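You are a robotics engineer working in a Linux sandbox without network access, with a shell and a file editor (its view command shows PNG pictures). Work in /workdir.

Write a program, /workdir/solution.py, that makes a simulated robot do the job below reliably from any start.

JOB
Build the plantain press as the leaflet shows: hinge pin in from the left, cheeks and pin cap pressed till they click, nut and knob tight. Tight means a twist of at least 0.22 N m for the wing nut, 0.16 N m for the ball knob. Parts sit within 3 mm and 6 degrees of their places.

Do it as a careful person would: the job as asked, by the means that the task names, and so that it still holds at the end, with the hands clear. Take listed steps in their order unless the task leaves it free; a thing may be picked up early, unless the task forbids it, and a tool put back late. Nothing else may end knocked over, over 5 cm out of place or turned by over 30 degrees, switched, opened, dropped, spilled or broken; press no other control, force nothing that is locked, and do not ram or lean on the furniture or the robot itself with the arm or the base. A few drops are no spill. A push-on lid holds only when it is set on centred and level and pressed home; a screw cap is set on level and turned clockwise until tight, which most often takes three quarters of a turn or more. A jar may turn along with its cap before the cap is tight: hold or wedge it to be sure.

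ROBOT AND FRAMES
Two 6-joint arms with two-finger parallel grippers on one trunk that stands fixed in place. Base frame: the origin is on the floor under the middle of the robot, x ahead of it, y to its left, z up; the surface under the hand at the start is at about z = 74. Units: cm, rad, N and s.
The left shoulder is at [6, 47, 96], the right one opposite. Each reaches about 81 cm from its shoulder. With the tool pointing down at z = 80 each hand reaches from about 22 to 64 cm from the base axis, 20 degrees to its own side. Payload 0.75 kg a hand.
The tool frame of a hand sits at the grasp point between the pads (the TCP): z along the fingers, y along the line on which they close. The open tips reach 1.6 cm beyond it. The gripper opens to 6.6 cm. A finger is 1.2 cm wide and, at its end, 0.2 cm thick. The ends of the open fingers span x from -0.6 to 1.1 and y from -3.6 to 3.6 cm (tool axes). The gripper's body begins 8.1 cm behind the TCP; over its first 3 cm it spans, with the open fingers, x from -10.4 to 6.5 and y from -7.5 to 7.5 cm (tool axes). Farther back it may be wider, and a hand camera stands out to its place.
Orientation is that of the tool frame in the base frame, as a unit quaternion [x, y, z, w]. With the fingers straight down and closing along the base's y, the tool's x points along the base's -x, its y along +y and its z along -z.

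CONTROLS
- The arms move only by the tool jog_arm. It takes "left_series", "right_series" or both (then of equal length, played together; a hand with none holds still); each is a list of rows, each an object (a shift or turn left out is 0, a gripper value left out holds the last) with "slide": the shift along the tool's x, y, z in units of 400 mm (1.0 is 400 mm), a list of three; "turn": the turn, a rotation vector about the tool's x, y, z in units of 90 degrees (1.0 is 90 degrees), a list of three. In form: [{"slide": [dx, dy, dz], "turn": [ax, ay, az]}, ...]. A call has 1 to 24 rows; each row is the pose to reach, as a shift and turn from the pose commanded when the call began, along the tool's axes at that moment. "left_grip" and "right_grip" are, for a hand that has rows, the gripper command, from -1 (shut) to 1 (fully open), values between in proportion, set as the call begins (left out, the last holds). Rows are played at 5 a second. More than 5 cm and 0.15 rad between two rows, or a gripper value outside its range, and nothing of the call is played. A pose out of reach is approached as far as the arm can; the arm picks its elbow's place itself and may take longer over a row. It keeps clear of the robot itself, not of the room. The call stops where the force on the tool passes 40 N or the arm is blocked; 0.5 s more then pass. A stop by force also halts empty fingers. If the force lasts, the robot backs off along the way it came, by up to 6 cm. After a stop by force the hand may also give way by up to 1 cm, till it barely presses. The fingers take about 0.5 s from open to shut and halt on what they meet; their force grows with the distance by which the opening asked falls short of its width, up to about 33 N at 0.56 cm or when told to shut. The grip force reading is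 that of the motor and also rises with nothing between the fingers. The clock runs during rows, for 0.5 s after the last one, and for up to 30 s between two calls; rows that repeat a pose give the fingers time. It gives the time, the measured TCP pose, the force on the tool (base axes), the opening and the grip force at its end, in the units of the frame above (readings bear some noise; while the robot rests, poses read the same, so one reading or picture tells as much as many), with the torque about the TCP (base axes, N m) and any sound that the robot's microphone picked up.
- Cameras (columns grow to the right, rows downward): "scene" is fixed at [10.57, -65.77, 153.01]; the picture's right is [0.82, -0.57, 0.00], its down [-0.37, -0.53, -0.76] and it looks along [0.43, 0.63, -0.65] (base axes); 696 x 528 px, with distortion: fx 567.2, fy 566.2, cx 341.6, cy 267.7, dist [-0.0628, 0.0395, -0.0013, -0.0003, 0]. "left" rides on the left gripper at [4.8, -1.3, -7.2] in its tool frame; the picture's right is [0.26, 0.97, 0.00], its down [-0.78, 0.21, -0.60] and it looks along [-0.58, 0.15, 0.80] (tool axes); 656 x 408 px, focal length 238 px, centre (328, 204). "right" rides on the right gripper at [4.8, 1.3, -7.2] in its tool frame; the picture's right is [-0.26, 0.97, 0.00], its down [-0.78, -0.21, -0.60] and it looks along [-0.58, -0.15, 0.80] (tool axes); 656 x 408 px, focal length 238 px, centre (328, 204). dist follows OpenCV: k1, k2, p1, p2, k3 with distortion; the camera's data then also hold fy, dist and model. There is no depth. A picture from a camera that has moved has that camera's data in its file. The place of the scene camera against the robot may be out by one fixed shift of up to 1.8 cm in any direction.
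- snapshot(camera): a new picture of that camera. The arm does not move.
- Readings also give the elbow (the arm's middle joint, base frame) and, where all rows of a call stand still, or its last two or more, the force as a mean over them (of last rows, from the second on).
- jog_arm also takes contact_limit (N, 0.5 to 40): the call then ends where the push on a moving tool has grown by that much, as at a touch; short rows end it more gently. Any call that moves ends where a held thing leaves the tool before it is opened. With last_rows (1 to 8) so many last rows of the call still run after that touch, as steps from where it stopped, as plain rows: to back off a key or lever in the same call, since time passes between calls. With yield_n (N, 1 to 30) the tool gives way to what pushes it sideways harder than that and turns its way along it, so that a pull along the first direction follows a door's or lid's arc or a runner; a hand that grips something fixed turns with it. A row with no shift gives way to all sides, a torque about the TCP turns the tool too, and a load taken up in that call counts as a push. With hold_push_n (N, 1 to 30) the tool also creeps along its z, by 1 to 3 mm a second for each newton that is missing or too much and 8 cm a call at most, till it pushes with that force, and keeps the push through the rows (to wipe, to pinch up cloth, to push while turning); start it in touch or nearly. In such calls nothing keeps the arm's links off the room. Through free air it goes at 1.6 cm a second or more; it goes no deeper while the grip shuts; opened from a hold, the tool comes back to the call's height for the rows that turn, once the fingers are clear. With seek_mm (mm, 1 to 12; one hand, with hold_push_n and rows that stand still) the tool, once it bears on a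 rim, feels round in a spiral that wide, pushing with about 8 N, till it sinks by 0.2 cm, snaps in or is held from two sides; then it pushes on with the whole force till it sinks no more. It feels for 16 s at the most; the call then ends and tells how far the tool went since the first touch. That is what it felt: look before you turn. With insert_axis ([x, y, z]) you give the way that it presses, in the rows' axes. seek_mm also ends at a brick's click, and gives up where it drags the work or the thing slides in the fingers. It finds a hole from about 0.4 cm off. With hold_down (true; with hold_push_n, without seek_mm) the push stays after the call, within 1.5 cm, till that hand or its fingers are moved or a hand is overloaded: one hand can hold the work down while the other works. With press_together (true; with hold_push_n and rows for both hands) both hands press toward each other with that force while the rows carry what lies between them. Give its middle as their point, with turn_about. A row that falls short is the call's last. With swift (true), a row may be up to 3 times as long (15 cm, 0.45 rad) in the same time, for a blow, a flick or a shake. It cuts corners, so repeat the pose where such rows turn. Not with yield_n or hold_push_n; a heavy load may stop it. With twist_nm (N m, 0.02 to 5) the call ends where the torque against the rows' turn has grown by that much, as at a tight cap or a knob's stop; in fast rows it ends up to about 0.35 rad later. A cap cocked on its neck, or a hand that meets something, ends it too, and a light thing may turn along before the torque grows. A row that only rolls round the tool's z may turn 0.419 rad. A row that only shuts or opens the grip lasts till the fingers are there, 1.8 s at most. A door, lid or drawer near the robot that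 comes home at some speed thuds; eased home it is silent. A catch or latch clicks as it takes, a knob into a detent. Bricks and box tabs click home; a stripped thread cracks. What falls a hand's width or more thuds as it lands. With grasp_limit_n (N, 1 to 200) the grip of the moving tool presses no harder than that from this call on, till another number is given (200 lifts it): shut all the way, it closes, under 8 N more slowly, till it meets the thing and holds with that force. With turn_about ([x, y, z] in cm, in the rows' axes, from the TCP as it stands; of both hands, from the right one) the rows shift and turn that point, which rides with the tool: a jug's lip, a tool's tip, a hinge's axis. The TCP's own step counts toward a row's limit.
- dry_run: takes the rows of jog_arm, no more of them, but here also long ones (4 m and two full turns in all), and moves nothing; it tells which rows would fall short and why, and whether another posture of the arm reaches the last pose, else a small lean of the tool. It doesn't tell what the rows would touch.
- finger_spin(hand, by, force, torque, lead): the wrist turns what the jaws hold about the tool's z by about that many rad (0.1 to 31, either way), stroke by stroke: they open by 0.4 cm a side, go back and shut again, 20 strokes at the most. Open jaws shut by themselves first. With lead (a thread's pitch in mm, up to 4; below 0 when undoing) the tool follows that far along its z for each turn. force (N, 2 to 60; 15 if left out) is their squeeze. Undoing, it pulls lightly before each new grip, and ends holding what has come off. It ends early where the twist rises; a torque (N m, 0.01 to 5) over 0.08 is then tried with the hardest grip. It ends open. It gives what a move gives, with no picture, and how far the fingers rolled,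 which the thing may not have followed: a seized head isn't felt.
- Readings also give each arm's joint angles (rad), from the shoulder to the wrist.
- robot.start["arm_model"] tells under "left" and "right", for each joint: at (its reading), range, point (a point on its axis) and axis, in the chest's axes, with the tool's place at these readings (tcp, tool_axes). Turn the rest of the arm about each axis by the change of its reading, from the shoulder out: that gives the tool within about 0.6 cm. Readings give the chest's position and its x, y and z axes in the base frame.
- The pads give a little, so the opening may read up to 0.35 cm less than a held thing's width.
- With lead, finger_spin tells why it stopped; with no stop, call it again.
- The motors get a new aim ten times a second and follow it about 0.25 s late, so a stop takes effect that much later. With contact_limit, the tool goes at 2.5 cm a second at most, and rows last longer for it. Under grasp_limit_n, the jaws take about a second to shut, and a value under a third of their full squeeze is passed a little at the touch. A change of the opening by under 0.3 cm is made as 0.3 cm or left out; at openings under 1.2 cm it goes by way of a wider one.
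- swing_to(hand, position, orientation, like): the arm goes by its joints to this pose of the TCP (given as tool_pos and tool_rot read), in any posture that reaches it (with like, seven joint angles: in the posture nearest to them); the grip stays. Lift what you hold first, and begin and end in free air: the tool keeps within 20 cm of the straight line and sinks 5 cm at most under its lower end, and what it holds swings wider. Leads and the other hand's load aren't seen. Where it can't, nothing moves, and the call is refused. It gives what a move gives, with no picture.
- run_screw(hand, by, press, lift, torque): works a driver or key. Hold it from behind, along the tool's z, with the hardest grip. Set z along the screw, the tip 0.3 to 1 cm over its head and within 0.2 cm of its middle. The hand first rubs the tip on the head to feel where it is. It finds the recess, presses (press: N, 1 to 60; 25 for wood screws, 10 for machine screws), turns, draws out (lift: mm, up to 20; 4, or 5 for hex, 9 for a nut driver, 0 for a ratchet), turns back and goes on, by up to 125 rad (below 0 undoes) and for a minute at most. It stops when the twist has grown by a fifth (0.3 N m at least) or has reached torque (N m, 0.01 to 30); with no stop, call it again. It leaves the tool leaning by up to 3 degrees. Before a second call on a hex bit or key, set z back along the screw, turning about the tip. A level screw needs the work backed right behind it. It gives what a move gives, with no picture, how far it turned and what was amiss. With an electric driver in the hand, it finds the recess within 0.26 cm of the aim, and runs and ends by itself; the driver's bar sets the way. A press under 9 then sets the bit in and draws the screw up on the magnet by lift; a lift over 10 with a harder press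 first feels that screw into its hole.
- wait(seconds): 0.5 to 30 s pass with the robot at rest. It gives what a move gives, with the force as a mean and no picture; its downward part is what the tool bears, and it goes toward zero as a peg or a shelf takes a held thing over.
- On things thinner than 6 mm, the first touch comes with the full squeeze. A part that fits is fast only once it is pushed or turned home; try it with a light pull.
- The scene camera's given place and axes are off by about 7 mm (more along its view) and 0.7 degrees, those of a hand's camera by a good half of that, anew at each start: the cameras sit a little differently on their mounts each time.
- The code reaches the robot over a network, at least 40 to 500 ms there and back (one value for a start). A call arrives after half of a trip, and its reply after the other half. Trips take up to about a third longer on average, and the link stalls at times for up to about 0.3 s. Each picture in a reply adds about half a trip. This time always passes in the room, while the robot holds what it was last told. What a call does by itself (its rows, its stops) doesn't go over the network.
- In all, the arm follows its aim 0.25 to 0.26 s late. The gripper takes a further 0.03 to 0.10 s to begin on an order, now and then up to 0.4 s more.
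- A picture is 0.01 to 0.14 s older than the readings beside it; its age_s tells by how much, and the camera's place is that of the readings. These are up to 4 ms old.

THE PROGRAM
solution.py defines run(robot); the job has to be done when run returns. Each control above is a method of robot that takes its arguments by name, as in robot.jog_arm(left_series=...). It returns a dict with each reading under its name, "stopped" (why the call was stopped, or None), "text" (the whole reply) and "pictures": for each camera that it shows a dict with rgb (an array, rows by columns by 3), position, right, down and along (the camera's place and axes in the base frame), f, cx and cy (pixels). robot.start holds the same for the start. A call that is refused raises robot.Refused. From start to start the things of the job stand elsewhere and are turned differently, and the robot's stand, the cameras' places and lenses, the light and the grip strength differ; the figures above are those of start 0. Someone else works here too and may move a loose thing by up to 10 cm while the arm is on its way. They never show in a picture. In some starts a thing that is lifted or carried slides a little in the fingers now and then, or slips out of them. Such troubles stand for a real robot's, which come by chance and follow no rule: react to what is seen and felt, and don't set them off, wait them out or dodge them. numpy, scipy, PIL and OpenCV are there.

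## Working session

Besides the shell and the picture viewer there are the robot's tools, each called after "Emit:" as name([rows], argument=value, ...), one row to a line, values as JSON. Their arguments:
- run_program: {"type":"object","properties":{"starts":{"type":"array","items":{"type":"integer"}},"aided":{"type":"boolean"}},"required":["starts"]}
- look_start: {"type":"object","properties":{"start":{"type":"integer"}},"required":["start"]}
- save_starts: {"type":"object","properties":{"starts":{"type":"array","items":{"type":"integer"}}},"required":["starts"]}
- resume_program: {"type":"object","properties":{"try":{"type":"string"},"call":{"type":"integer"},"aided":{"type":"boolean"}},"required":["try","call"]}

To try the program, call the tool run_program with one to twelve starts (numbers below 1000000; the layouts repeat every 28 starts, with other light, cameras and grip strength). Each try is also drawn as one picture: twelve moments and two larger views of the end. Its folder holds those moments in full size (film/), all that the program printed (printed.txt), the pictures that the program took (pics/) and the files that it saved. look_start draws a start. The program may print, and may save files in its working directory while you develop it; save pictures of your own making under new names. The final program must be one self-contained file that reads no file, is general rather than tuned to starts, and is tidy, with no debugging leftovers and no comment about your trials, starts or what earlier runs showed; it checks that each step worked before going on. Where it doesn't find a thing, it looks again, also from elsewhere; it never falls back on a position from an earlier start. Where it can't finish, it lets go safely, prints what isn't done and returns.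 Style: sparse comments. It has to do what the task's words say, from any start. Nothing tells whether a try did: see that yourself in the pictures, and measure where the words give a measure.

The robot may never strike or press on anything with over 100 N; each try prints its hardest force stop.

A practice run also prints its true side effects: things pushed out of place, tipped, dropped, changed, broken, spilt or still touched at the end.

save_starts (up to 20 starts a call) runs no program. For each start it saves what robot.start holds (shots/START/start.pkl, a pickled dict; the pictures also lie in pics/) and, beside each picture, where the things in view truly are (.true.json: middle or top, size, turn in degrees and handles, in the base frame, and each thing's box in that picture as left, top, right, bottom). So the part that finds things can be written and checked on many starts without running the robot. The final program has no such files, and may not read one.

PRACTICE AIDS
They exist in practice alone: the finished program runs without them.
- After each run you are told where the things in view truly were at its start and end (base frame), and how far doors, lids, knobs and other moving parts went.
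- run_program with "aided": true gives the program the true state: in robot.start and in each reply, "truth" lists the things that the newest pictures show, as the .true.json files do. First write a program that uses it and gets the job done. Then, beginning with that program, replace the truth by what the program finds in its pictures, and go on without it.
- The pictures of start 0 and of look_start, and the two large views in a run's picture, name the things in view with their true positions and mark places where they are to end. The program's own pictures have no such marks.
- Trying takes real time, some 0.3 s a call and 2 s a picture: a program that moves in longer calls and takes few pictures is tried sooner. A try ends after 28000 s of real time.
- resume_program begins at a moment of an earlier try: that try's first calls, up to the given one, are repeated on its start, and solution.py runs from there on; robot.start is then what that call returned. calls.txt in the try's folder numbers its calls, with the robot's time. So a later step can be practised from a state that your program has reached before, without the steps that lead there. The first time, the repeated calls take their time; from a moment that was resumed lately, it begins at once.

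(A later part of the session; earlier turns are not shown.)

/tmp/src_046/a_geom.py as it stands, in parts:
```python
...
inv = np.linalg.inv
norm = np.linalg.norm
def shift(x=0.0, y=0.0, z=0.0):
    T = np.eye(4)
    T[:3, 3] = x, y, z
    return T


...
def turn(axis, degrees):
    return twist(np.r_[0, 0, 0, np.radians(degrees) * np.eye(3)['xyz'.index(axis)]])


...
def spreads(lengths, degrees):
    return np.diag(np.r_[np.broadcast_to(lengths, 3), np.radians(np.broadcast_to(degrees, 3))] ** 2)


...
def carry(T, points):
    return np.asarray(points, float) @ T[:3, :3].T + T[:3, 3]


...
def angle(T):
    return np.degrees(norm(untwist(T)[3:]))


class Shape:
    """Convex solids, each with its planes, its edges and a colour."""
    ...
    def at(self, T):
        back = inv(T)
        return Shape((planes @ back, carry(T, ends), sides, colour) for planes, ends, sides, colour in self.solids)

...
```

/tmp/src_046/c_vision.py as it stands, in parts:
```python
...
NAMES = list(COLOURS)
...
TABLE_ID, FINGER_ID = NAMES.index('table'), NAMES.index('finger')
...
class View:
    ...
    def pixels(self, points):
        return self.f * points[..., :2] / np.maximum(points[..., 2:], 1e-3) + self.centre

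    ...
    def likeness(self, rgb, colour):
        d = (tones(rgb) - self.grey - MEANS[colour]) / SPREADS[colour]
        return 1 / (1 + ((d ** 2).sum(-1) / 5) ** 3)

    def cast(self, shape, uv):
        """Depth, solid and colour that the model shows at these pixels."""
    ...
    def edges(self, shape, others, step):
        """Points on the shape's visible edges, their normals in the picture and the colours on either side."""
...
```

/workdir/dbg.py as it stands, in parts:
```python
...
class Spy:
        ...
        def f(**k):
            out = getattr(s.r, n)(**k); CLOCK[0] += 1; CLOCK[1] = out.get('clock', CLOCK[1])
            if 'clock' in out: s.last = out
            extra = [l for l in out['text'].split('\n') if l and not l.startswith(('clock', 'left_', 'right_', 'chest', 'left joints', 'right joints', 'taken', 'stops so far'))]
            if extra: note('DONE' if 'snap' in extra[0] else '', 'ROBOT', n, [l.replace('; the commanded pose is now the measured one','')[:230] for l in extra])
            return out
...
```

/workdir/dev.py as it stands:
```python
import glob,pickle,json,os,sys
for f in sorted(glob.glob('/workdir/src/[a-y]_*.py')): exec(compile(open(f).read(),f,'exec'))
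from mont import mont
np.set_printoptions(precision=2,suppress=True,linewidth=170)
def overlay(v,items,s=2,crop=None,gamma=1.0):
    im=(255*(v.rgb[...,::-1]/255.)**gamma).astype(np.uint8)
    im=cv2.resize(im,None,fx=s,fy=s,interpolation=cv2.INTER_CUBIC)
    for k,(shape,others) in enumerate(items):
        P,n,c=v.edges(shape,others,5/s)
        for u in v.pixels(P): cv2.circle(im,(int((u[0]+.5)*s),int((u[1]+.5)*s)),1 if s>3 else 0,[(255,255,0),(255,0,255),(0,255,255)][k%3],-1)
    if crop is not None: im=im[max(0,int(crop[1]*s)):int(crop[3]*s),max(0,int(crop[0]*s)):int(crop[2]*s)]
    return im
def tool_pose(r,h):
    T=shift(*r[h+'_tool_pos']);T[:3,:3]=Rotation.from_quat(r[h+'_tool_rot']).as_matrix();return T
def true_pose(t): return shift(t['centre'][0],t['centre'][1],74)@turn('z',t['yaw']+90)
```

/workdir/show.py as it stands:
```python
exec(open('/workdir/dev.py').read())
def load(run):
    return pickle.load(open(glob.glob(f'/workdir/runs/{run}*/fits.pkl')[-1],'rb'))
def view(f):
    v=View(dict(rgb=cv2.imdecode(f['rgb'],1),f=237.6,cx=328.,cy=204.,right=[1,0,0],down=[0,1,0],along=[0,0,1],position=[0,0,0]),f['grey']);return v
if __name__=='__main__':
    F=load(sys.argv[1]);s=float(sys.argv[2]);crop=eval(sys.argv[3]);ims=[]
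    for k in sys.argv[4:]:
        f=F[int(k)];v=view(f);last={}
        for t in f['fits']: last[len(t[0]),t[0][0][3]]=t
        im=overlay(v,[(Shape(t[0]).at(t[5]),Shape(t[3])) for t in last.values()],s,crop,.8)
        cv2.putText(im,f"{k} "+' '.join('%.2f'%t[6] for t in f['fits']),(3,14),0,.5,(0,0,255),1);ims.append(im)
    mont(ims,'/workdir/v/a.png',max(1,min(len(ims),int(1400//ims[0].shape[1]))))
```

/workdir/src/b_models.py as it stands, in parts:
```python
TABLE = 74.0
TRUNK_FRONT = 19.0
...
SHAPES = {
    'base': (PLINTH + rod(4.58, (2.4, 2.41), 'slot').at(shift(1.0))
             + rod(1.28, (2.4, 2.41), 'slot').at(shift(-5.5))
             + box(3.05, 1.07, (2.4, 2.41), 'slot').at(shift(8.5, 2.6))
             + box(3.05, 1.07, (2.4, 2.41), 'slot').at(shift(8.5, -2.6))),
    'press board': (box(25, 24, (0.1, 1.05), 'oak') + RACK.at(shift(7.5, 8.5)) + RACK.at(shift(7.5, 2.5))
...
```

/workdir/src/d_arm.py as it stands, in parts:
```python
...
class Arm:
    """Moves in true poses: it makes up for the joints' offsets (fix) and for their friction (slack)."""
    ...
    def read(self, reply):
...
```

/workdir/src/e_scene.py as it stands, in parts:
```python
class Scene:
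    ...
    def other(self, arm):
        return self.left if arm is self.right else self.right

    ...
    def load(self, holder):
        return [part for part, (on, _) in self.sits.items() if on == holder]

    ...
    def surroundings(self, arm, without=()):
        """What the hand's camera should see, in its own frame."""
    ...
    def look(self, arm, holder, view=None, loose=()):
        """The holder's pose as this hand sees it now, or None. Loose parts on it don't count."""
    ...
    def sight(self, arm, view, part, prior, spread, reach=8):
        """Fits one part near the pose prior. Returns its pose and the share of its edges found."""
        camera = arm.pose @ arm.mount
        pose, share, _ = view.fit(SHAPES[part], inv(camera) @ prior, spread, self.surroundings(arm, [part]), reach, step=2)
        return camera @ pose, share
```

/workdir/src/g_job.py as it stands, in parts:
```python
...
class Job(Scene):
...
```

Emit:
run_program(starts=[13,14,15,16,17,18,19,20,21,22,23,24])

```text
start 13: the program ran to its end; ended at 699 s after 406 calls; force stops 0; side effects: press pin is still touched; picture: runs/053_start13/film.png
truly, at the start (base frame, cm): press base middle [52.4, 11.5, 75.2], turned -93.0 degrees; lever stop middle [39.4, 38.6, 77.7], turned -81.0 degrees; cup mould middle [56.6, 29.3, 76.6], turned -81.0 degrees; punch middle [42.3, 27.0, 78.8], turned -81.0 degrees; press lever middle [54.2, -22.4, 78.1], turned -101.0 degrees; hinge pin middle [47.3, 36.8, 76.8], turned 9.0 degrees; thick washer middle [48.4, -12.6, 76.3], turned -101.0 degrees; hinge cheek middle [54.3, 43.6, 79.4], turned -81.0 degrees; hinge cheek middle [55.3, 37.7, 79.4], turned -81.0 degrees; pin cap middle [49.6, -6.2, 76.2], turned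 -11.0 degrees; wing nut middle [57.2, -9.2, 76.3], turned -101.0 degrees; ball knob middle [64.3, -12.1, 77.7], turned -101.0 degrees; press board middle [48.3, 34.0, 75.4], turned -81.0 degrees; lever board middle [56.0, -15.1, 75.4], turned -101.0 degrees
truly, at the end (base frame, cm): press base middle [35.1, 8.0, 75.2], turned -93.0 degrees; lever stop middle [29.6, 8.3, 77.5], turned -133.0 degrees; cup mould middle [36.2, 7.9, 77.1], turned -94.0 degrees; punch middle [36.2, 7.9, 80.5], turned 176.0 degrees; press lever middle [34.0, 8.1, 81.8], turned -94.0 degrees; hinge pin middle [43.6, 7.4, 80.9], turned 176.0 degrees; hinge cheek middle [43.8, 10.0, 79.0], turned -94.0 degrees; hinge cheek middle [43.4, 4.8, 79.0], turned -94.0 degrees; pin cap middle [49.1, -9.2, 76.2], turned -8.0 degrees; wing nut middle [57.2, -9.2, 76.3], turned -101.0 degrees; ball knob middle [64.3, -12.1, 77.7], turned -101.0 degrees; lever board middle [56.0, -15.1, 75.4], turned -101.0 degrees; press board middle [48.3, 34.0, 75.4], turned -81.0 degrees; press leaflet middle [83.5, -13.5, 87.3], turned -91.0 degrees
Trouble: the cap is not where it was
Trouble: the cap is not where it was
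Trouble: the cap is not where it was
Trouble: the cap is not where it was
[406 698s v117] GAVE UP cap

start 14: the program ran to its end; ended at 1046 s after 640 calls; force stops 0; side effects: none; picture: runs/053_start14/film.png
truly, at the start (base frame, cm): press base middle [53.7, 12.0, 75.2], turned -93.0 degrees; lever stop middle [42.5, 41.7, 77.7], turned -89.0 degrees; cup mould middle [58.1, 29.9, 76.6], turned -89.0 degrees; punch middle [43.6, 29.7, 78.8], turned -89.0 degrees; press lever middle [44.8, -20.4, 78.1], turned -103.0 degrees; hinge pin middle [50.0, 38.7, 76.8], turned 1.0 degrees; thick washer middle [39.3, -10.4, 76.3], turned -103.0 degrees; hinge cheek middle [57.9, 44.4, 79.4], turned -89.0 degrees; hinge cheek middle [58.0, 38.4, 79.4], turned -89.0 degrees; pin cap middle [40.7, -4.1, 76.2], turned -12.0 degrees; wing nut middle [48.2, -7.3, 76.3], turned -103.0 degrees; ball knob middle [55.2, -10.5, 77.7], turned -103.0 degrees; lever board middle [46.8, -13.2, 75.4], turned -103.0 degrees; press board middle [50.6, 35.8, 75.4], turned -89.0 degrees
truly, at the end (base frame, cm): press base middle [36.5, 9.9, 75.2], turned -92.0 degrees; lever stop middle [31.0, 10.1, 77.5], turned -153.0 degrees; cup mould middle [37.5, 9.9, 77.1], turned -93.0 degrees; punch middle [37.6, 9.9, 80.5], turned 172.0 degrees; press lever middle [35.5, 10.0, 81.8], turned -92.0 degrees; hinge pin middle [45.1, 9.6, 80.9], turned -2.0 degrees; thick washer middle [37.7, 9.9, 82.3], turned -93.0 degrees; hinge cheek middle [45.1, 12.2, 79.0], turned -92.0 degrees; hinge cheek middle [44.9, 7.0, 79.0], turned -92.0 degrees; pin cap middle [44.9, 5.2, 80.9], turned -2.0 degrees; wing nut middle [37.6, 9.9, 83.6], turned 173.0 degrees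; ball knob middle [25.8, 10.3, 84.6], turned -69.0 degrees; press board middle [50.2, 35.8, 75.4], turned -89.0 degrees; lever board middle [46.9, -13.2, 75.4], turned -103.0 degrees
Trouble: the base has not come near

start 15: the program ran to its end; ended at 1029 s after 614 calls; force stops 0; side effects: none; picture: runs/053_start15/film.png
truly, at the start (base frame, cm): press base middle [56.0, 9.6, 75.2], turned -96.0 degrees; lever stop middle [50.6, 45.3, 77.7], turned -115.0 degrees; cup mould middle [59.6, 27.9, 76.6], turned -115.0 degrees; punch middle [46.5, 34.0, 78.8], turned -115.0 degrees; press lever middle [47.9, -21.8, 78.1], turned -107.0 degrees; hinge pin middle [56.1, 39.3, 76.8], turned -25.0 degrees; thick washer middle [42.9, -11.5, 76.3], turned -107.0 degrees; hinge cheek middle [65.8, 41.0, 79.4], turned -115.0 degrees; hinge cheek middle [63.2, 35.6, 79.4], turned -115.0 degrees; pin cap middle [44.8, -5.2, 76.2], turned -16.0 degrees; wing nut middle [52.0, -8.9, 76.3], turned -107.0 degrees; ball knob middle [58.8, -12.5, 77.7], turned -107.0 degrees; press board middle [55.4, 36.5, 75.4], turned -115.0 degrees; lever board middle [50.3, -14.7, 75.4], turned -107.0 degrees
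truly, at the end (base frame, cm): press base middle [36.0, 8.5, 75.2], turned -96.0 degrees; lever stop middle [30.5, 9.0, 77.5], turned -175.0 degrees; cup mould middle [37.0, 8.4, 77.1], turned -136.0 degrees; punch middle [37.1, 8.4, 80.6], turned 168.0 degrees; press lever middle [34.9, 8.6, 81.8], turned -96.0 degrees; hinge pin middle [44.4, 7.7, 80.9], turned 174.0 degrees; thick washer middle [37.0, 8.4, 82.3], turned -96.0 degrees; hinge cheek middle [44.7, 10.2, 79.0], turned -96.0 degrees; hinge cheek middle [44.2, 5.0, 79.0], turned -96.0 degrees; pin cap middle [44.0, 3.3, 80.9], turned -6.0 degrees; wing nut middle [37.1, 8.4, 83.6], turned 176.0 degrees; ball knob middle [25.3, 9.6, 84.6], turned -53.0 degrees; press board middle [55.1, 36.5, 75.4], turned -115.0 degrees; lever board middle [50.2, -14.8, 75.4], turned -106.0 degrees
[532 893s v140]  ROBOT jog_arm ['stopped in row 4 (left hand): the torque grew by the amount asked']

start 16: the program ran to its end; ended at 451 s after 259 calls; force stops 0; side effects: none; picture: runs/053_start16/film.png
truly, at the start (base frame, cm): press base middle [51.6, 9.9, 75.2], turned -87.0 degrees; lever stop middle [43.9, 39.1, 77.7], turned -74.0 degrees; cup mould middle [62.1, 31.9, 76.6], turned -74.0 degrees; punch middle [48.2, 27.8, 78.8], turned -74.0 degrees; press lever middle [47.5, -21.7, 78.1], turned -109.0 degrees; hinge pin middle [51.9, 38.2, 76.8], turned 16.0 degrees; thick washer middle [42.9, -11.2, 76.3], turned -109.0 degrees; hinge cheek middle [58.0, 45.8, 79.4], turned -74.0 degrees; hinge cheek middle [59.7, 40.0, 79.4], turned -74.0 degrees; pin cap middle [45.0, -5.0, 76.2], turned -18.0 degrees; wing nut middle [52.1, -9.0, 76.3], turned -109.0 degrees; ball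 knob middle [58.8, -12.8, 77.7], turned -109.0 degrees; lever board middle [50.2, -14.7, 75.4], turned -109.0 degrees; press board middle [53.2, 35.5, 75.4], turned -74.0 degrees
truly, at the end (base frame, cm): press base middle [35.9, 9.5, 75.2], turned -89.0 degrees; lever stop middle [30.4, 9.3, 77.5], turned -124.0 degrees; cup mould middle [37.0, 9.5, 77.1], turned -88.0 degrees; punch middle [37.0, 9.4, 80.6], turned -179.0 degrees; press lever middle [27.5, 11.1, 78.3], turned -3.0 degrees; hinge pin middle [51.8, 38.2, 76.8], turned 16.0 degrees; thick washer middle [42.9, -11.2, 76.3], turned -109.0 degrees; hinge cheek middle [44.3, 12.3, 79.0], turned -88.0 degrees; hinge cheek middle [44.4, 7.1, 79.0], turned -88.0 degrees; pin cap middle [45.0, -5.0, 76.2], turned -18.0 degrees; wing nut middle [52.1, -9.0, 76.3], turned -109.0 degrees; ball knob middle [58.8, -12.8, 77.7], turned -109.0 degrees; press board middle [53.2, 35.6, 75.4], turned -74.0 degrees; lever board middle [50.2, -14.7, 75.4], turned -109.0 degrees
Trouble: the base is not to be seen
Trouble: the lever is not where it was
Trouble: the lever is not where it was
Trouble: the lever is not where it was
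[259 451s v80] GAVE UP lever

start 17: the program ran to its end; ended at 1015 s after 621 calls; force stops 0; side effects: none; picture: runs/053_start17/film.png
truly, at the start (base frame, cm): press base middle [54.0, 11.7, 75.2], turned -92.0 degrees; lever stop middle [50.3, 39.9, 77.7], turned -74.0 degrees; cup mould middle [68.5, 32.6, 76.6], turned -74.0 degrees; punch middle [54.6, 28.7, 78.8], turned -74.0 degrees; press lever middle [49.8, -22.8, 78.1], turned -104.0 degrees; hinge pin middle [58.3, 39.0, 76.8], turned 16.0 degrees; thick washer middle [44.4, -12.7, 76.3], turned -104.0 degrees; hinge cheek middle [64.5, 46.6, 79.4], turned -74.0 degrees; hinge cheek middle [66.2, 40.8, 79.4], turned -74.0 degrees; pin cap middle [46.0, -6.4, 76.2], turned -14.0 degrees; wing nut middle [53.4, -9.8, 76.3], turned -104.0 degrees; ball knob middle [60.3, -13.1, 77.7], turned -104.0 degrees; lever board middle [51.9, -15.7, 75.4], turned -104.0 degrees; press board middle [59.6, 36.4, 75.4], turned -74.0 degrees
truly, at the end (base frame, cm): press base middle [35.4, 8.1, 75.2], turned -92.0 degrees; lever stop middle [29.9, 8.2, 77.5], turned -132.0 degrees; cup mould middle [36.5, 8.1, 77.1], turned -112.0 degrees; punch middle [36.6, 8.1, 80.6], turned 172.0 degrees; press lever middle [34.4, 8.2, 81.8], turned -92.0 degrees; hinge pin middle [44.0, 7.8, 80.9], turned 178.0 degrees; thick washer middle [36.6, 8.2, 82.3], turned -92.0 degrees; hinge cheek middle [44.0, 10.4, 79.0], turned -91.0 degrees; hinge cheek middle [43.9, 5.2, 79.0], turned -92.0 degrees; pin cap middle [43.8, 3.5, 80.9], turned -2.0 degrees; wing nut middle [36.6, 8.1, 83.6], turned 179.0 degrees; ball knob middle [24.8, 8.5, 84.6], turned -51.0 degrees; press board middle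 [59.5, 36.3, 75.4], turned -74.0 degrees; lever board middle [51.7, -15.7, 75.4], turned -104.0 degrees

start 18: the program ran to its end; ended at 1090 s after 625 calls; force stops 0; side effects: none; picture: runs/053_start18/film.png
truly, at the start (base frame, cm): press base middle [51.4, 9.4, 75.2], turned -102.0 degrees; lever stop middle [40.6, 40.7, 77.7], turned -91.0 degrees; cup mould middle [55.8, 28.4, 76.6], turned -91.0 degrees; punch middle [41.3, 28.7, 78.8], turned -91.0 degrees; press lever middle [48.6, -21.6, 78.1], turned -92.0 degrees; hinge pin middle [47.9, 37.5, 76.8], turned -1.0 degrees; thick washer middle [41.2, -12.9, 76.3], turned -92.0 degrees; hinge cheek middle [56.1, 42.9, 79.4], turned -91.0 degrees; hinge cheek middle [56.0, 36.9, 79.4], turned -91.0 degrees; pin cap middle [41.4, -6.4, 76.2], turned -1.0 degrees; wing nut middle [49.3, -8.1, 76.3], turned -92.0 degrees; ball knob middle [56.8, -9.9, 77.7], turned -92.0 degrees; lever board middle [49.2, -14.1, 75.4], turned -92.0 degrees; press board middle [48.4, 34.5, 75.4], turned -91.0 degrees
truly, at the end (base frame, cm): press base middle [36.8, 10.0, 75.2], turned -101.0 degrees; lever stop middle [31.4, 11.0, 77.5], turned -140.0 degrees; cup mould middle [37.7, 9.8, 77.1], turned -102.0 degrees; punch middle [37.9, 9.8, 80.6], turned -107.0 degrees; press lever middle [35.8, 10.2, 81.8], turned -101.0 degrees; hinge pin middle [45.1, 8.3, 80.9], turned 169.0 degrees; thick washer middle [37.9, 9.9, 82.3], turned -63.0 degrees; hinge cheek middle [45.6, 10.9, 79.0], turned -101.0 degrees; hinge cheek middle [44.6, 5.8, 79.0], turned -101.0 degrees; pin cap middle [44.3, 4.0, 80.9], turned -11.0 degrees; wing nut middle [37.9, 9.8, 83.6], turned 164.0 degrees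; ball knob middle [26.3, 12.1, 84.6], turned -60.0 degrees; press board middle [48.4, 34.6, 75.4], turned -91.0 degrees; lever board middle [49.0, -14.2, 75.4], turned -91.0 degrees

start 19: the program ran to its end; ended at 701 s after 391 calls; force stops 0; side effects: press pin is still touched; picture: runs/053_start19/film.png
truly, at the start (base frame, cm): press base middle [52.3, 8.9, 75.2], turned -88.0 degrees; lever stop middle [42.9, 42.3, 77.7], turned -110.0 degrees; cup mould middle [53.3, 25.7, 76.6], turned -110.0 degrees; punch middle [39.7, 30.7, 78.8], turned -110.0 degrees; press lever middle [47.0, -21.7, 78.1], turned -82.0 degrees; hinge pin middle [48.8, 36.8, 76.8], turned -20.0 degrees; thick washer middle [38.3, -14.3, 76.3], turned -82.0 degrees; hinge cheek middle [58.3, 39.3, 79.4], turned -110.0 degrees; hinge cheek middle [56.2, 33.7, 79.4], turned -110.0 degrees; pin cap middle [37.4, -7.9, 76.2], turned 8.0 degrees; wing nut middle [45.5, -8.3, 76.3], turned -82.0 degrees; ball knob middle [53.1, -8.8, 77.7], turned -82.0 degrees; press board middle [48.3, 33.9, 75.4], turned -110.0 degrees; lever board middle [46.3, -14.2, 75.4], turned -82.0 degrees
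truly, at the end (base frame, cm): press base middle [35.2, 6.0, 75.2], turned -90.0 degrees; lever stop middle [29.7, 6.0, 77.5], turned -170.0 degrees; cup mould middle [36.1, 6.0, 77.1], turned -110.0 degrees; punch middle [36.1, 6.0, 80.5], turned 180.0 degrees; press lever middle [34.0, 6.0, 81.8], turned -90.0 degrees; thick washer middle [38.3, -14.3, 76.3], turned -82.0 degrees; hinge cheek middle [43.7, 8.6, 79.0], turned -90.0 degrees; hinge cheek middle [43.7, 3.4, 79.0], turned -90.0 degrees; pin cap middle [37.7, -10.9, 76.2], turned 5.0 degrees; wing nut middle [45.5, -8.3, 76.3], turned -82.0 degrees; ball knob middle [53.1, -8.8, 77.7], turned -82.0 degrees; lever board middle [46.3, -14.2, 75.4], turned -82.0 degrees; press board middle [48.1, 34.0, 75.4], turned -110.0 degrees; press leaflet middle [78.3, -22.5, 87.3], turned -80.0 degrees
Trouble: the cap is not where it was
Trouble: the cap is not where it was
Trouble: the cap is not where it was
Trouble: the cap is not where it was
[391 700s v118] GAVE UP cap

start 20: the program ran to its end; ended at 1168 s after 640 calls; force stops 0; side effects: none; picture: runs/053_start20/film.png
truly, at the start (base frame, cm): press base middle [53.0, 8.6, 75.2], turned -83.0 degrees; lever stop middle [44.2, 38.6, 77.7], turned -69.0 degrees; cup mould middle [63.0, 33.1, 76.6], turned -69.0 degrees; punch middle [49.5, 27.8, 78.8], turned -69.0 degrees; press lever middle [50.8, -23.2, 78.1], turned -82.0 degrees; hinge pin middle [52.3, 38.4, 76.8], turned 21.0 degrees; thick washer middle [42.0, -15.9, 76.3], turned -82.0 degrees; hinge cheek middle [57.7, 46.6, 79.4], turned -69.0 degrees; hinge cheek middle [59.9, 41.0, 79.4], turned -69.0 degrees; pin cap middle [41.0, -9.4, 76.2], turned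 9.0 degrees; wing nut middle [49.2, -9.8, 76.3], turned -82.0 degrees; ball knob middle [56.8, -10.2, 77.7], turned -82.0 degrees; press board middle [53.9, 35.9, 75.4], turned -69.0 degrees; lever board middle [50.1, -15.7, 75.4], turned -82.0 degrees
truly, at the end (base frame, cm): press base middle [37.2, 6.1, 75.2], turned -85.0 degrees; lever stop middle [31.8, 5.6, 77.5], turned -104.0 degrees; cup mould middle [38.2, 6.2, 77.1], turned -86.0 degrees; punch middle [38.3, 6.2, 80.6], turned -91.0 degrees; press lever middle [36.2, 6.0, 81.8], turned -84.0 degrees; hinge pin middle [45.7, 6.9, 80.9], turned -175.0 degrees; thick washer middle [38.3, 6.1, 82.3], turned -128.0 degrees; hinge cheek middle [45.4, 9.4, 79.0], turned -85.0 degrees; hinge cheek middle [45.9, 4.3, 79.0], turned -85.0 degrees; pin cap middle [46.1, 2.6, 80.9], turned 5.0 degrees; wing nut middle [38.3, 6.2, 83.6], turned 157.0 degrees; ball knob middle [26.6, 5.1, 84.6], turned -36.0 degrees; press board middle [53.8, 35.9, 75.4], turned -69.0 degrees; lever board middle [50.1, -15.7, 75.4], turned -82.0 degrees

start 21: the program ran to its end; ended at 185 s after 108 calls; force stops 0; side effects: none; picture: runs/053_start21/film.png
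truly, at the start (base frame, cm): press base middle [61.2, 11.7, 75.2], turned -87.0 degrees; lever stop middle [45.6, 42.5, 77.7], turned -89.0 degrees; cup mould middle [61.3, 30.9, 76.6], turned -89.0 degrees; punch middle [46.9, 30.5, 78.8], turned -89.0 degrees; press lever middle [50.0, -18.3, 78.1], turned -81.0 degrees; hinge pin middle [53.1, 39.6, 76.8], turned 1.0 degrees; thick washer middle [41.2, -11.1, 76.3], turned -81.0 degrees; hinge cheek middle [61.0, 45.4, 79.4], turned -89.0 degrees; hinge cheek middle [61.1, 39.4, 79.4], turned -89.0 degrees; pin cap middle [40.2, -4.6, 76.2], turned 9.0 degrees; wing nut middle [48.3, -4.9, 76.3], turned -81.0 degrees; ball knob middle [56.0, -5.3, 77.7], turned -81.0 degrees; press board middle [53.7, 36.7, 75.4], turned -89.0 degrees; lever board middle [49.3, -10.8, 75.4], turned -81.0 degrees
truly, at the end (base frame, cm): press base middle [36.5, 7.9, 75.2], turned -89.0 degrees; lever stop middle [45.5, 42.5, 77.7], turned -88.0 degrees; cup mould middle [61.3, 30.9, 76.6], turned -88.0 degrees; punch middle [46.8, 30.5, 78.8], turned -88.0 degrees; press lever middle [50.0, -18.3, 78.1], turned -81.0 degrees; hinge pin middle [53.0, 39.6, 76.8], turned 2.0 degrees; thick washer middle [41.2, -11.1, 76.3], turned -81.0 degrees; hinge cheek middle [60.8, 45.5, 79.4], turned -89.0 degrees; hinge cheek middle [45.1, 5.5, 79.0], turned -89.0 degrees; pin cap middle [40.2, -4.6, 76.2], turned 9.0 degrees; wing nut middle [48.3, -4.9, 76.3], turned -81.0 degrees; ball knob middle [56.0, -5.3, 77.7], turned -81.0 degrees; press board middle [53.6, 36.7, 75.4], turned -88.0 degrees; lever board middle [49.3, -10.8, 75.4], turned -81.0 degrees
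[96 165s v29]  ROBOT jog_arm ['stopped in row 10 (left hand): the held thing left the tool']
Trouble: the left cheek has left the fingers
[108 185s v32] FAIL File "solution.py", line 1274, in fit self.mount(part) File "solution.py", line 1107, in mount self.pick(arm, part, self.place_of(part)) File "solution.py", line 976, in pick holder, seat = self.sits[part] KeyError: 'left cheek'

start 22: the program ran to its end; ended at 1023 s after 614 calls; force stops 0; side effects: none; picture: runs/053_start22/film.png
truly, at the start (base frame, cm): press base middle [58.8, 9.0, 75.2], turned -87.0 degrees; lever stop middle [45.2, 39.4, 77.7], turned -83.0 degrees; cup mould middle [62.1, 29.4, 76.6], turned -83.0 degrees; punch middle [47.7, 27.6, 78.8], turned -83.0 degrees; press lever middle [51.6, -22.2, 78.1], turned -95.0 degrees; hinge pin middle [53.0, 37.2, 76.8], turned 7.0 degrees; thick washer middle [44.7, -13.1, 76.3], turned -95.0 degrees; hinge cheek middle [60.3, 43.8, 79.4], turned -83.0 degrees; hinge cheek middle [61.0, 37.8, 79.4], turned -83.0 degrees; pin cap middle [45.2, -6.7, 76.2], turned -4.0 degrees; wing nut middle [53.1, -8.8, 76.3], turned -95.0 degrees; ball knob middle [60.4, -10.9, 77.7], turned -95.0 degrees; lever board middle [52.6, -14.8, 75.4], turned -95.0 degrees; press board middle [53.9, 34.4, 75.4], turned -83.0 degrees; press leaflet middle [81.0, -21.8, 87.3], turned -88.0 degrees
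truly, at the end (base frame, cm): press base middle [37.1, 6.6, 75.2], turned -88.0 degrees; lever stop middle [31.6, 6.5, 77.5], turned -128.0 degrees; cup mould middle [38.1, 6.8, 77.1], turned -108.0 degrees; punch middle [38.2, 6.7, 80.6], turned 176.0 degrees; press lever middle [36.0, 6.7, 81.8], turned -88.0 degrees; hinge pin middle [45.6, 6.9, 80.9], turned -178.0 degrees; thick washer middle [38.2, 6.7, 82.3], turned -128.0 degrees; hinge cheek middle [45.5, 9.5, 79.0], turned -88.0 degrees; hinge cheek middle [45.7, 4.3, 79.0], turned -88.0 degrees; pin cap middle [45.7, 2.6, 80.9], turned 2.0 degrees; wing nut middle [38.2, 6.7, 83.6], turned 159.0 degrees; ball knob middle [26.4, 6.3, 84.6], turned -66.0 degrees; press board middle [53.8, 34.4, 75.4], turned -83.0 degrees; lever board middle [52.4, -15.0, 75.4], turned -95.0 degrees
[534 893s v143]  ROBOT jog_arm ['stopped in row 4 (left hand): the torque grew by the amount asked']

start 23: the program ran to its end; ended at 1091 s after 637 calls; force stops 0; side effects: none; picture: runs/053_start23/film.png
truly, at the start (base frame, cm): press base middle [58.7, 9.8, 75.2], turned -80.0 degrees; lever stop middle [40.9, 38.1, 77.7], turned -83.0 degrees; cup mould middle [57.7, 28.1, 76.6], turned -83.0 degrees; punch middle [43.3, 26.3, 78.8], turned -83.0 degrees; press lever middle [56.4, -21.6, 78.1], turned -93.0 degrees; hinge pin middle [48.6, 36.0, 76.8], turned 7.0 degrees; thick washer middle [49.2, -12.7, 76.3], turned -93.0 degrees; hinge cheek middle [55.9, 42.5, 79.4], turned -83.0 degrees; hinge cheek middle [56.7, 36.5, 79.4], turned -83.0 degrees; pin cap middle [49.6, -6.2, 76.2], turned -3.0 degrees; wing nut middle [57.5, -8.1, 76.3], turned -93.0 degrees; ball knob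 middle [64.9, -10.0, 77.7], turned -93.0 degrees; lever board middle [57.2, -14.1, 75.4], turned -93.0 degrees; press board middle [49.5, 33.2, 75.4], turned -83.0 degrees
truly, at the end (base frame, cm): press base middle [37.3, 6.9, 75.2], turned -85.0 degrees; cup mould middle [38.3, 7.1, 77.1], turned -87.0 degrees; punch middle [38.4, 7.1, 80.6], turned 179.0 degrees; press lever middle [36.2, 6.9, 81.8], turned -85.0 degrees; hinge pin middle [45.8, 7.7, 80.9], turned 5.0 degrees; thick washer middle [38.3, 7.1, 82.3], turned -72.0 degrees; hinge cheek middle [45.5, 10.3, 79.0], turned -85.0 degrees; hinge cheek middle [46.0, 5.1, 79.0], turned -85.0 degrees; pin cap middle [46.1, 3.4, 80.9], turned 5.0 degrees; wing nut middle [38.4, 7.1, 83.6], turned 159.0 degrees; ball knob middle [26.6, 6.0, 84.6], turned -56.0 degrees; press board middle [49.5, 33.1, 75.4], turned -83.0 degrees; lever board middle [56.7, -14.3, 75.4], turned -93.0 degrees
[553 951s v142]  ROBOT jog_arm ['stopped in row 4 (left hand): the torque grew by the amount asked']

start 24: the program ran to its end; ended at 411 s after 224 calls; force stops 0; side effects: none; picture: runs/053_start24/film.png
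truly, at the start (base frame, cm): press base middle [58.6, 8.8, 75.2], turned -99.0 degrees; lever stop middle [49.0, 39.7, 77.7], turned -73.0 degrees; cup mould middle [67.3, 32.6, 76.6], turned -73.0 degrees; punch middle [53.4, 28.5, 78.8], turned -73.0 degrees; press lever middle [52.9, -20.8, 78.1], turned -90.0 degrees; hinge pin middle [57.1, 38.8, 76.8], turned 17.0 degrees; thick washer middle [45.2, -12.3, 76.3], turned -90.0 degrees; hinge cheek middle [63.2, 46.5, 79.4], turned -73.0 degrees; hinge cheek middle [64.9, 40.8, 79.4], turned -73.0 degrees; pin cap middle [45.2, -5.8, 76.2], turned 0.0 degrees; wing nut middle [53.3, -7.3, 76.3], turned -90.0 degrees; ball knob middle [60.8, -8.8, 77.7], turned -90.0 degrees; lever board middle [53.2, -13.3, 75.4], turned -90.0 degrees
truly, at the end (base frame, cm): press base middle [35.9, 7.5, 75.2], turned -98.0 degrees; lever stop middle [30.5, 8.2, 77.5], turned -118.0 degrees; cup mould middle [36.9, 7.4, 77.1], turned -118.0 degrees; punch middle [59.8, 31.7, 78.8], turned -74.0 degrees; press lever middle [52.9, -20.8, 78.1], turned -90.0 degrees; hinge pin middle [56.8, 38.8, 76.8], turned 17.0 degrees; thick washer middle [45.2, -12.3, 76.3], turned -90.0 degrees; hinge cheek middle [44.7, 9.0, 79.0], turned -97.0 degrees; hinge cheek middle [44.0, 3.8, 79.0], turned -98.0 degrees; pin cap middle [45.2, -5.8, 76.2], turned 0.0 degrees; wing nut middle [53.3, -7.3, 76.3], turned -90.0 degrees; ball knob middle [60.8, -8.8, 77.7], turned -90.0 degrees; press board middle [58.1, 36.2, 75.4], turned -73.0 degrees; lever board middle [53.2, -13.3, 75.4], turned -90.0 degrees
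Trouble: the punch is not where it was
Trouble: the punch is not where it was
Trouble: the punch is not where it was
Trouble: the punch is not where it was
[224 411s v68] GAVE UP punch
```

```bash
cd /workdir
ls runs/053_start21; tail -22 runs/053_start21/notes.txt | cut -c1-170; echo; grep -n -B14 -A8 "TROUBLE the base" runs/053_start16/notes.txt | cut -c1-150; echo; grep -B12 "TROUBLE" runs/053_start14/notes.txt | cut -c1-150
```

```text
calls.txt
ck_drawing_the_base_near.pkl
ck_finding_the_things.pkl
ck_got_right_cheek.pkl
ck_in_right_cheek.pkl
ck_right_cheek.pkl
ck_trouble_left_cheek_0.pkl
film
film.png
fits.pkl
log.pkl
notes.txt
pics
printed.txt
solution.py
[83 140s v27] press 16 [ 5.6 -6.5 15.9] [-0.15  0.14 -0.2  -0.18 -0.53 -0.26]
[84 141s v27] DONE ROBOT jog_arm ['heard: snap']
[84 141s v27] press 24 [ 1.5 -1.9 18.1] [-0.17  0.12 -0.11 -0.3  -0.53 -0.15]
[85 143s v27] checkpoint right cheek
[85 143s v27] DONE right cheek
[85 143s v27] grip left cheek 4 0.0 0.39
[89 152s v28] look press board 0.92
[89 152s v28] find left cheek 0.99 [ 0.05  0.07  0.   -0.19  0.09  0.07]
[91 154s v29] look press board 0.91
[91 154s v29] find left cheek 0.99 [-0.01  0.07 -0.01 -0.2  -0.04  0.28]
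[94 160s v29] at grip [-0.02  0.04 -0.02 -0.18  0.24  0.16]
[95 162s v29] width 1.39
[96 165s v29]  ROBOT jog_arm ['stopped in row 10 (left hand): the held thing left the tool']
[97 165s v29] TROUBLE the left cheek has left the fingers
[97 165s v29] checkpoint trouble left cheek 0
[103 177s v30] look lever board 0.94
[103 177s v30] lever board [ 50.04 -11.17   4.93]
[106 184s v31] look press board 0.87
[106 184s v31] press board [53.35 37.98  2.62]
[108 185s v32] look base 1.0
[108 185s v32] base [36.83  8.71  2.16]
[108 185s v32] FAIL File "solution.py", line 1274, in fit self.mount(part) File "solution.py", line 1107, in mount self.pick(arm, part, self.place_of(part)) File "solutio

183-[203 338s v65] look base 0.06
184-[203 338s v65] look base 0.2
185-[203 338s v65] search base 0.06
186-[205 342s v66] hold 1.0 1 3.56 [-0.   -0.01 -0.1   0.07  0.16 -0.15]
187-[205 342s v66] look base 0.07
188-[205 342s v66] look base 0.15
189-[205 342s v66] search base 0
190-[207 345s v67] hold 0.46 7 3.56 [-0.15 -0.04 -0.2   0.45 19.12 -0.54]
191-[207 345s v67] look base 0.0
192-[207 345s v67] look base 0.01
193-[207 345s v67] search base 0
194-[211 352s v68] look base 0.09
195-[211 352s v68] look base 0.18
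196-[211 352s v68] search base 0
197:[211 352s v68] TROUBLE the base is not to be seen
198-[211 352s v68] checkpoint trouble lever 0
199-[218 367s v69] look lever board 0.96
200-[218 367s v69] lever board [ 49.48 -12.73 -15.85]
201-[221 374s v70] look press board 0.96
202-[221 374s v70] press board [53.88 36.25 17.02]
203-[223 375s v71] look base 0.92
204-[223 375s v71] base [36.8   9.78  2.45]
205-[223 375s v71] grip lever 0 4.65 3.69

[21 28s v6] DONE finding the things
[24 33s v7] look base 0.98
[26 36s v8] look base 0.02
[26 36s v8] look base 0.66
[28 39s v9] look base 0.57
[28 39s v9] look base 0.63
[30 41s v10] look base 0.58
[30 41s v10] look base 0.67
[30 41s v10] drag [58.14 14.08 -1.74] [-5. -2.  0.] [-1.34 -0.3   2.44]
[32 44s v11] look base 0.41
[32 44s v11] look base 0.49
[32 44s v11] search base 1.0
[32 44s v11] TROUBLE the base has not come near
```

View /workdir/runs/053_start21/film.png

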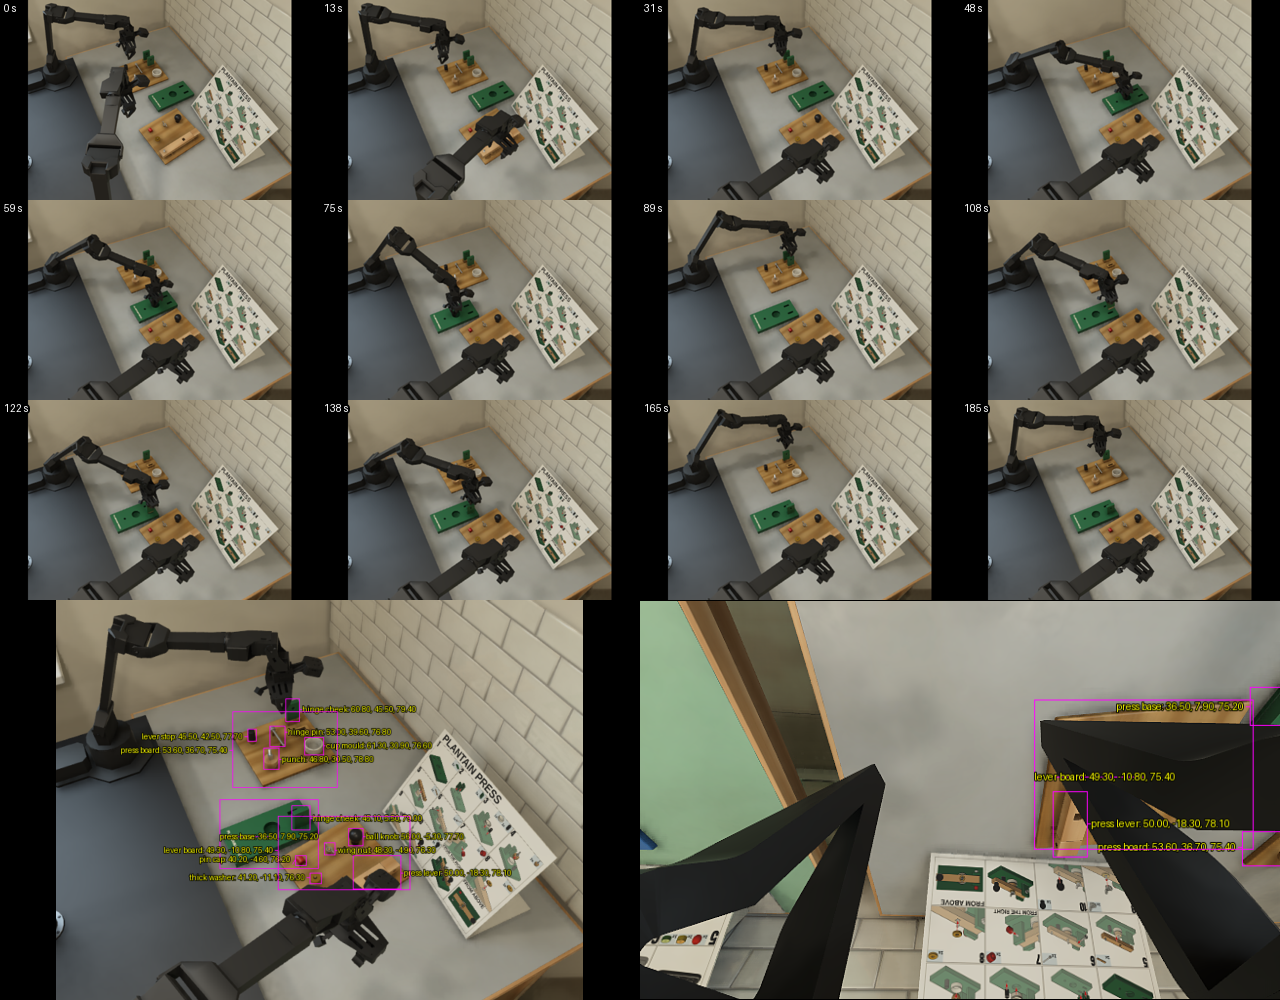

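```bash
cd /workdir && cp -r src src_bak053 && python3 - <<'P'
s=open('src/c_vision.py').read()
s+='''
    def spots(self, camera, shape, rests, places, front, cell):
        """Scores a small shape's outline in each resting pose at each place; returns the best of each patch of places.
        front holds, for every fourth pixel, the depth beyond which known things would hide it."""
        logs, found = np.log(self.image + 12), []
        like = np.zeros(logs.shape[:2] + (len(NAMES),), np.float32)
        for colour in {NAMES.index(s[3]) for s in shape.solids}:
            like[..., colour] = self.likeness(self.image, colour)
        patch = np.unique(places[:, :2] // (24 * cell), axis=0, return_inverse=True)[1].ravel()
        for near in (places[patch == k] for k in range(patch.max() + 1)):
            middle, best = near.mean(0), (0, None)
            scale, offsets = self.f / carry(inv(camera), middle)[2], (near - middle) @ camera[:3, :3]
            for rest in rests:
                points, normal, colour = self.edges(shape.at(inv(camera) @ shift(*middle) @ rest), Shape(), 1.5 * cell * scale)
                rim = (colour == TABLE_ID).sum(0) == 1
                if rim.sum() < 12:
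                    continue
                outward = (normal * np.where(colour[0] == TABLE_ID, -1, 1)[:, None])[rim] * (0.6 + 0.7 * cell * scale)
                points = points[rim] + offsets[:, None]
                uv = self.pixels(points)
                (u, v), (a, b) = (np.clip(uv + s * outward + 0.5, 0, self.size - 1).astype(int).transpose(2, 0, 1) for s in (-1, 1))
                seen = self.inside(uv) & (points[..., 2] < front[v // 4, u // 4])
                contrast, own = norm(logs[v, u] - logs[b, a], axis=-1), colour[:, rim].max(0)
                score = seen * like[v, u, own] * (1 - 0.3 * like[b, a, own]) * contrast ** 2 / (contrast ** 2 + 0.25 ** 2)
                score = score.sum(1) / (0.5 * seen.sum(1) + 0.5 * len(own))
                best = max(best, (score.max(), shift(*near[score.argmax()]) @ rest), key=lambda t: t[0])
            found.append(best)
        return [pose for score, pose in sorted(found, key=lambda t: -t[0]) if score > 0.15]
'''
open('src/c_vision.py','w').write(s)
s=open('src/b_models.py').read()
s+='''

def resting(part, *ways):
    """Poses of a part on a flat top, with its middle over the origin. Each way: a turn about x or y, and its headings."""
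    poses = []
    for axis, degrees, span in ways:
        corners = carry(turn(axis, degrees), SHAPES[part].corners())
        low, high = corners.min(0), corners.max(0)
        lying = shift(*-(low + high)[:2] / 2, -low[2]) @ turn(axis, degrees)
        poses.append([turn('z', yaw) @ lying for yaw in range(-span // 2, span // 2 + (span == 0), 9)])
    return poses


RESTS = {part: resting(part, *ways) for part, ways in {
    'right cheek': [('x', 0, 180), ('x', 90, 360), ('y', 90, 360)],
    'left cheek': [('x', 0, 180), ('x', 90, 360), ('y', 90, 360)],
    'cup': [('x', 0, 0), ('x', 180, 0)],
    'stop': [('x', 0, 0), ('x', 90, 360)],
    'punch': [('x', 0, 0), ('x', 90, 360), ('x', 113, 360)],
    'lever': [('x', 0, 360), ('x', 90, 360), ('x', -90, 360)],
    'pin': [('x', 3.7, 360)],
    'cap': [('x', 0, 360), ('x', 90, 0), ('x', -90, 0)],
    'washer': [('x', 0, 0)],
    'nut': [('x', 0, 180), ('y', 90, 360), ('x', 180, 180)],
    'knob': [('x', 0, 0), ('x', 78, 360)],
}.items()}
'''
open('src/b_models.py','w').write(s)
s=open('src/e_scene.py').read()
s+='''
    def floor(self, xy):
        """Height of the table, board or base at these places."""
        heights = np.full(len(xy), TABLE)
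        for holder in self.found:
            inside = abs(carry(inv(self.pose(holder)), np.c_[xy, heights])[:, :2]) < SHAPES[holder].corners()[:, :2].max(0)
            heights[inside.all(1)] = TABLE + (2.4 if holder == 'base' else 1.2)
        return heights

    def scan(self, arm, view, part, centre):
        """The best fit of a stray part within 14 cm of centre: the share of its edges found, and its pose."""
        camera, shape = arm.pose @ arm.mount, SHAPES[part]
        cell = np.clip(np.ptp(shape.corners(), axis=0).max() / 25, 0.2, 0.7)
        xy = np.mgrid[-14:14:cell, -14:14:cell].reshape(2, -1).T + centre[:2]
        places = np.c_[xy, self.floor(xy)]
        places = places[view.inside(view.pixels(carry(inv(camera), places))) & (xy[:, 0] > TRUNK_FRONT)]
        uv = np.mgrid[2:view.size[1] + 2:4, 2:view.size[0] + 2:4][::-1].transpose(1, 2, 0)
        depth, _, colour = view.cast(self.surroundings(arm, [part]), uv.reshape(-1, 2))
        front = (depth + np.where(colour == NAMES.index('oak'), 0.5, -1.5)).reshape(uv.shape[:2])
        best = 0, None
        for k, rests in enumerate(RESTS[part]):
            for pose in view.spots(camera, shape, rests, places, front, cell)[:4]:
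                pose, share = self.sight(arm, view, part, pose, spreads(0.25, 4), 8)
                note('scan', k, share, pose[:3, 3])
                best = max(best, (share - 0.03 * (k > 0), pose), key=lambda t: t[0])
        return best
'''
open('src/e_scene.py','w').write(s)
P
cat > lt.py <<'E'
exec(open('/workdir/show.py').read().split("if __name__")[0])
import time
VERB=False
def note(*a):
    if VERB: print('   ',*a)
def scene(run,k,F=None):
    F=F or load(run);f=F[k]
    _,d,arms=pickle.load(open(glob.glob(f'/workdir/runs/{run}*/ck_*.pkl')[0],'rb'))
    S=Job.__new__(Job);S.__dict__.update(d);S.left,S.right=Arm.__new__(Arm),Arm.__new__(Arm)
    for a,d in zip((S.left,S.right),arms): a.__dict__.update(d);a.held=None
    S.state=f['state'].copy();S.left.fix,S.right.fix=S.state[:9],S.state[9:18];S.sits=dict(f['sits']);S.home=set()
    a=getattr(S,f['side']);a.q=f['q'];a.width=f['width'];a.mount=f['mount'];a.held=f['held'];a.in_hand=f['in_hand']
    o=S.other(a);o.q=o.zero*0+np.array([0,-1,1,0,0,0.])
    return S,a,view(f)
if __name__=='__main__':
  for run,k,parts in eval(sys.argv[1]):
    for part in parts:
        S,a,v=scene(run,k);h,T=S.sits.pop(part);S.look(a,h,v);T=S.pose(h)@T
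        t=time.time();sh,P=S.scan(a,v,part,T[:3,3]);
        d=None if P is None else inv(T)@P
        print(run,k,part,'%.2f'%sh,None if P is None else (d[:3,3],round(angle(d))),'%.1fs'%(time.time()-t),flush=True)
E
grep -h "board \[" runs/053_start1[39]/notes.txt runs/053_start24/notes.txt | cut -c1-80
```

```text
[16 20s v4] lever board [ 55.36 -14.36 -11.18]
[19 26s v5] press board [49.16 34.95  6.83]
[333 553s v100] lever board [ 56.04 -15.11 -11.39]
[336 560s v101] press board [48.63 34.1   9.14]
[360 608s v106] lever board [ 56.   -15.13 -11.49]
[363 615s v107] press board [48.64 34.1   9.08]
[388 665s v112] lever board [ 55.96 -15.12 -11.56]
[391 672s v113] press board [48.65 34.11  9.01]
[16 21s v4] lever board [ 46.77 -14.73   6.99]
[19 28s v5] press board [ 48.78  35.27 -21.83]
[318 549s v101] lever board [ 46.52 -14.07   7.68]
[321 556s v102] press board [ 48.47  34.2  -19.71]
[345 607s v107] lever board [ 46.52 -14.05   7.72]
[348 614s v108] press board [ 48.48  34.26 -19.64]
[373 666s v113] lever board [ 46.55 -14.05   7.64]
[376 673s v114] press board [ 48.5   34.28 -19.65]
[17 27s v4] lever board [ 52.85 -13.02  -1.02]
[20 34s v5] press board [57.97 38.11 20.16]
[188 344s v57] lever board [ 52.93 -13.09  -1.36]
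[191 351s v58] press board [58.96 38.58 19.  ]
[202 370s v61] lever board [ 52.91 -12.99  -1.14]
[205 377s v62] press board [58.93 38.73 19.21]
[216 396s v65] lever board [ 52.92 -12.94  -1.03]
[219 404s v66] press board [58.92 38.72 19.26]
```

```bash
cd /workdir && python3 lt.py "[('053_start13',100,['cap','washer','nut','knob']),('053_start19',4,['cap','washer','nut','knob','lever']),('053_start24',58,['punch','pin']),('053_start19',5,['left cheek','cup','stop','punch','pin'])]"; python3 show.py 053_start13 1 None 100 101 && cp v/a.png v/b.png;  python3 show.py 053_start24 1 None 58 56
```

```text
053_start13 100 cap 1.00 (array([-0.05, -3.04,  0.23]), 2) 3.5s
053_start13 100 washer 1.00 (array([-0.04,  0.63, -0.84]), 11) 0.3s
053_start13 100 nut 0.95 (array([ 0.03,  0.28, -0.13]), 1) 12.1s
053_start13 100 knob 0.44 (array([14.88, -2.92,  0.03]), 79) 9.2s
053_start19 4 cap 0.00 None 1.2s
053_start19 4 washer 0.74 (array([12.69, -9.34, -0.95]), 7) 0.2s
053_start19 4 nut 0.85 (array([-0.03,  0.69, -0.07]), 2) 8.3s
053_start19 4 knob 0.96 (array([ 0.07,  0.61, -0.04]), 7) 7.7s
053_start19 4 lever 0.59 (array([6.69, 4.91, 0.84]), 126) 2.7s
053_start24 58 punch 0.93 (array([ 7.37,  1.22, -0.05]), 18) 7.9s
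053_start24 58 pin 0.83 (array([ 0.66,  0.35, -0.75]), 3) 2.0s
053_start19 5 left cheek 0.88 (array([-0.07, -1.04, -0.45]), 3) 8.1s
053_start19 5 cup 0.95 (array([ 0.06, -0.46,  2.83]), 180) 0.7s
053_start19 5 stop 0.00 None 3.1s
053_start19 5 punch 0.42 (array([4.66, 6.74, 3.34]), 167) 3.6s
053_start19 5 pin 0.93 (array([ 0.09, -0.43, -0.95]), 5) 1.7s
```

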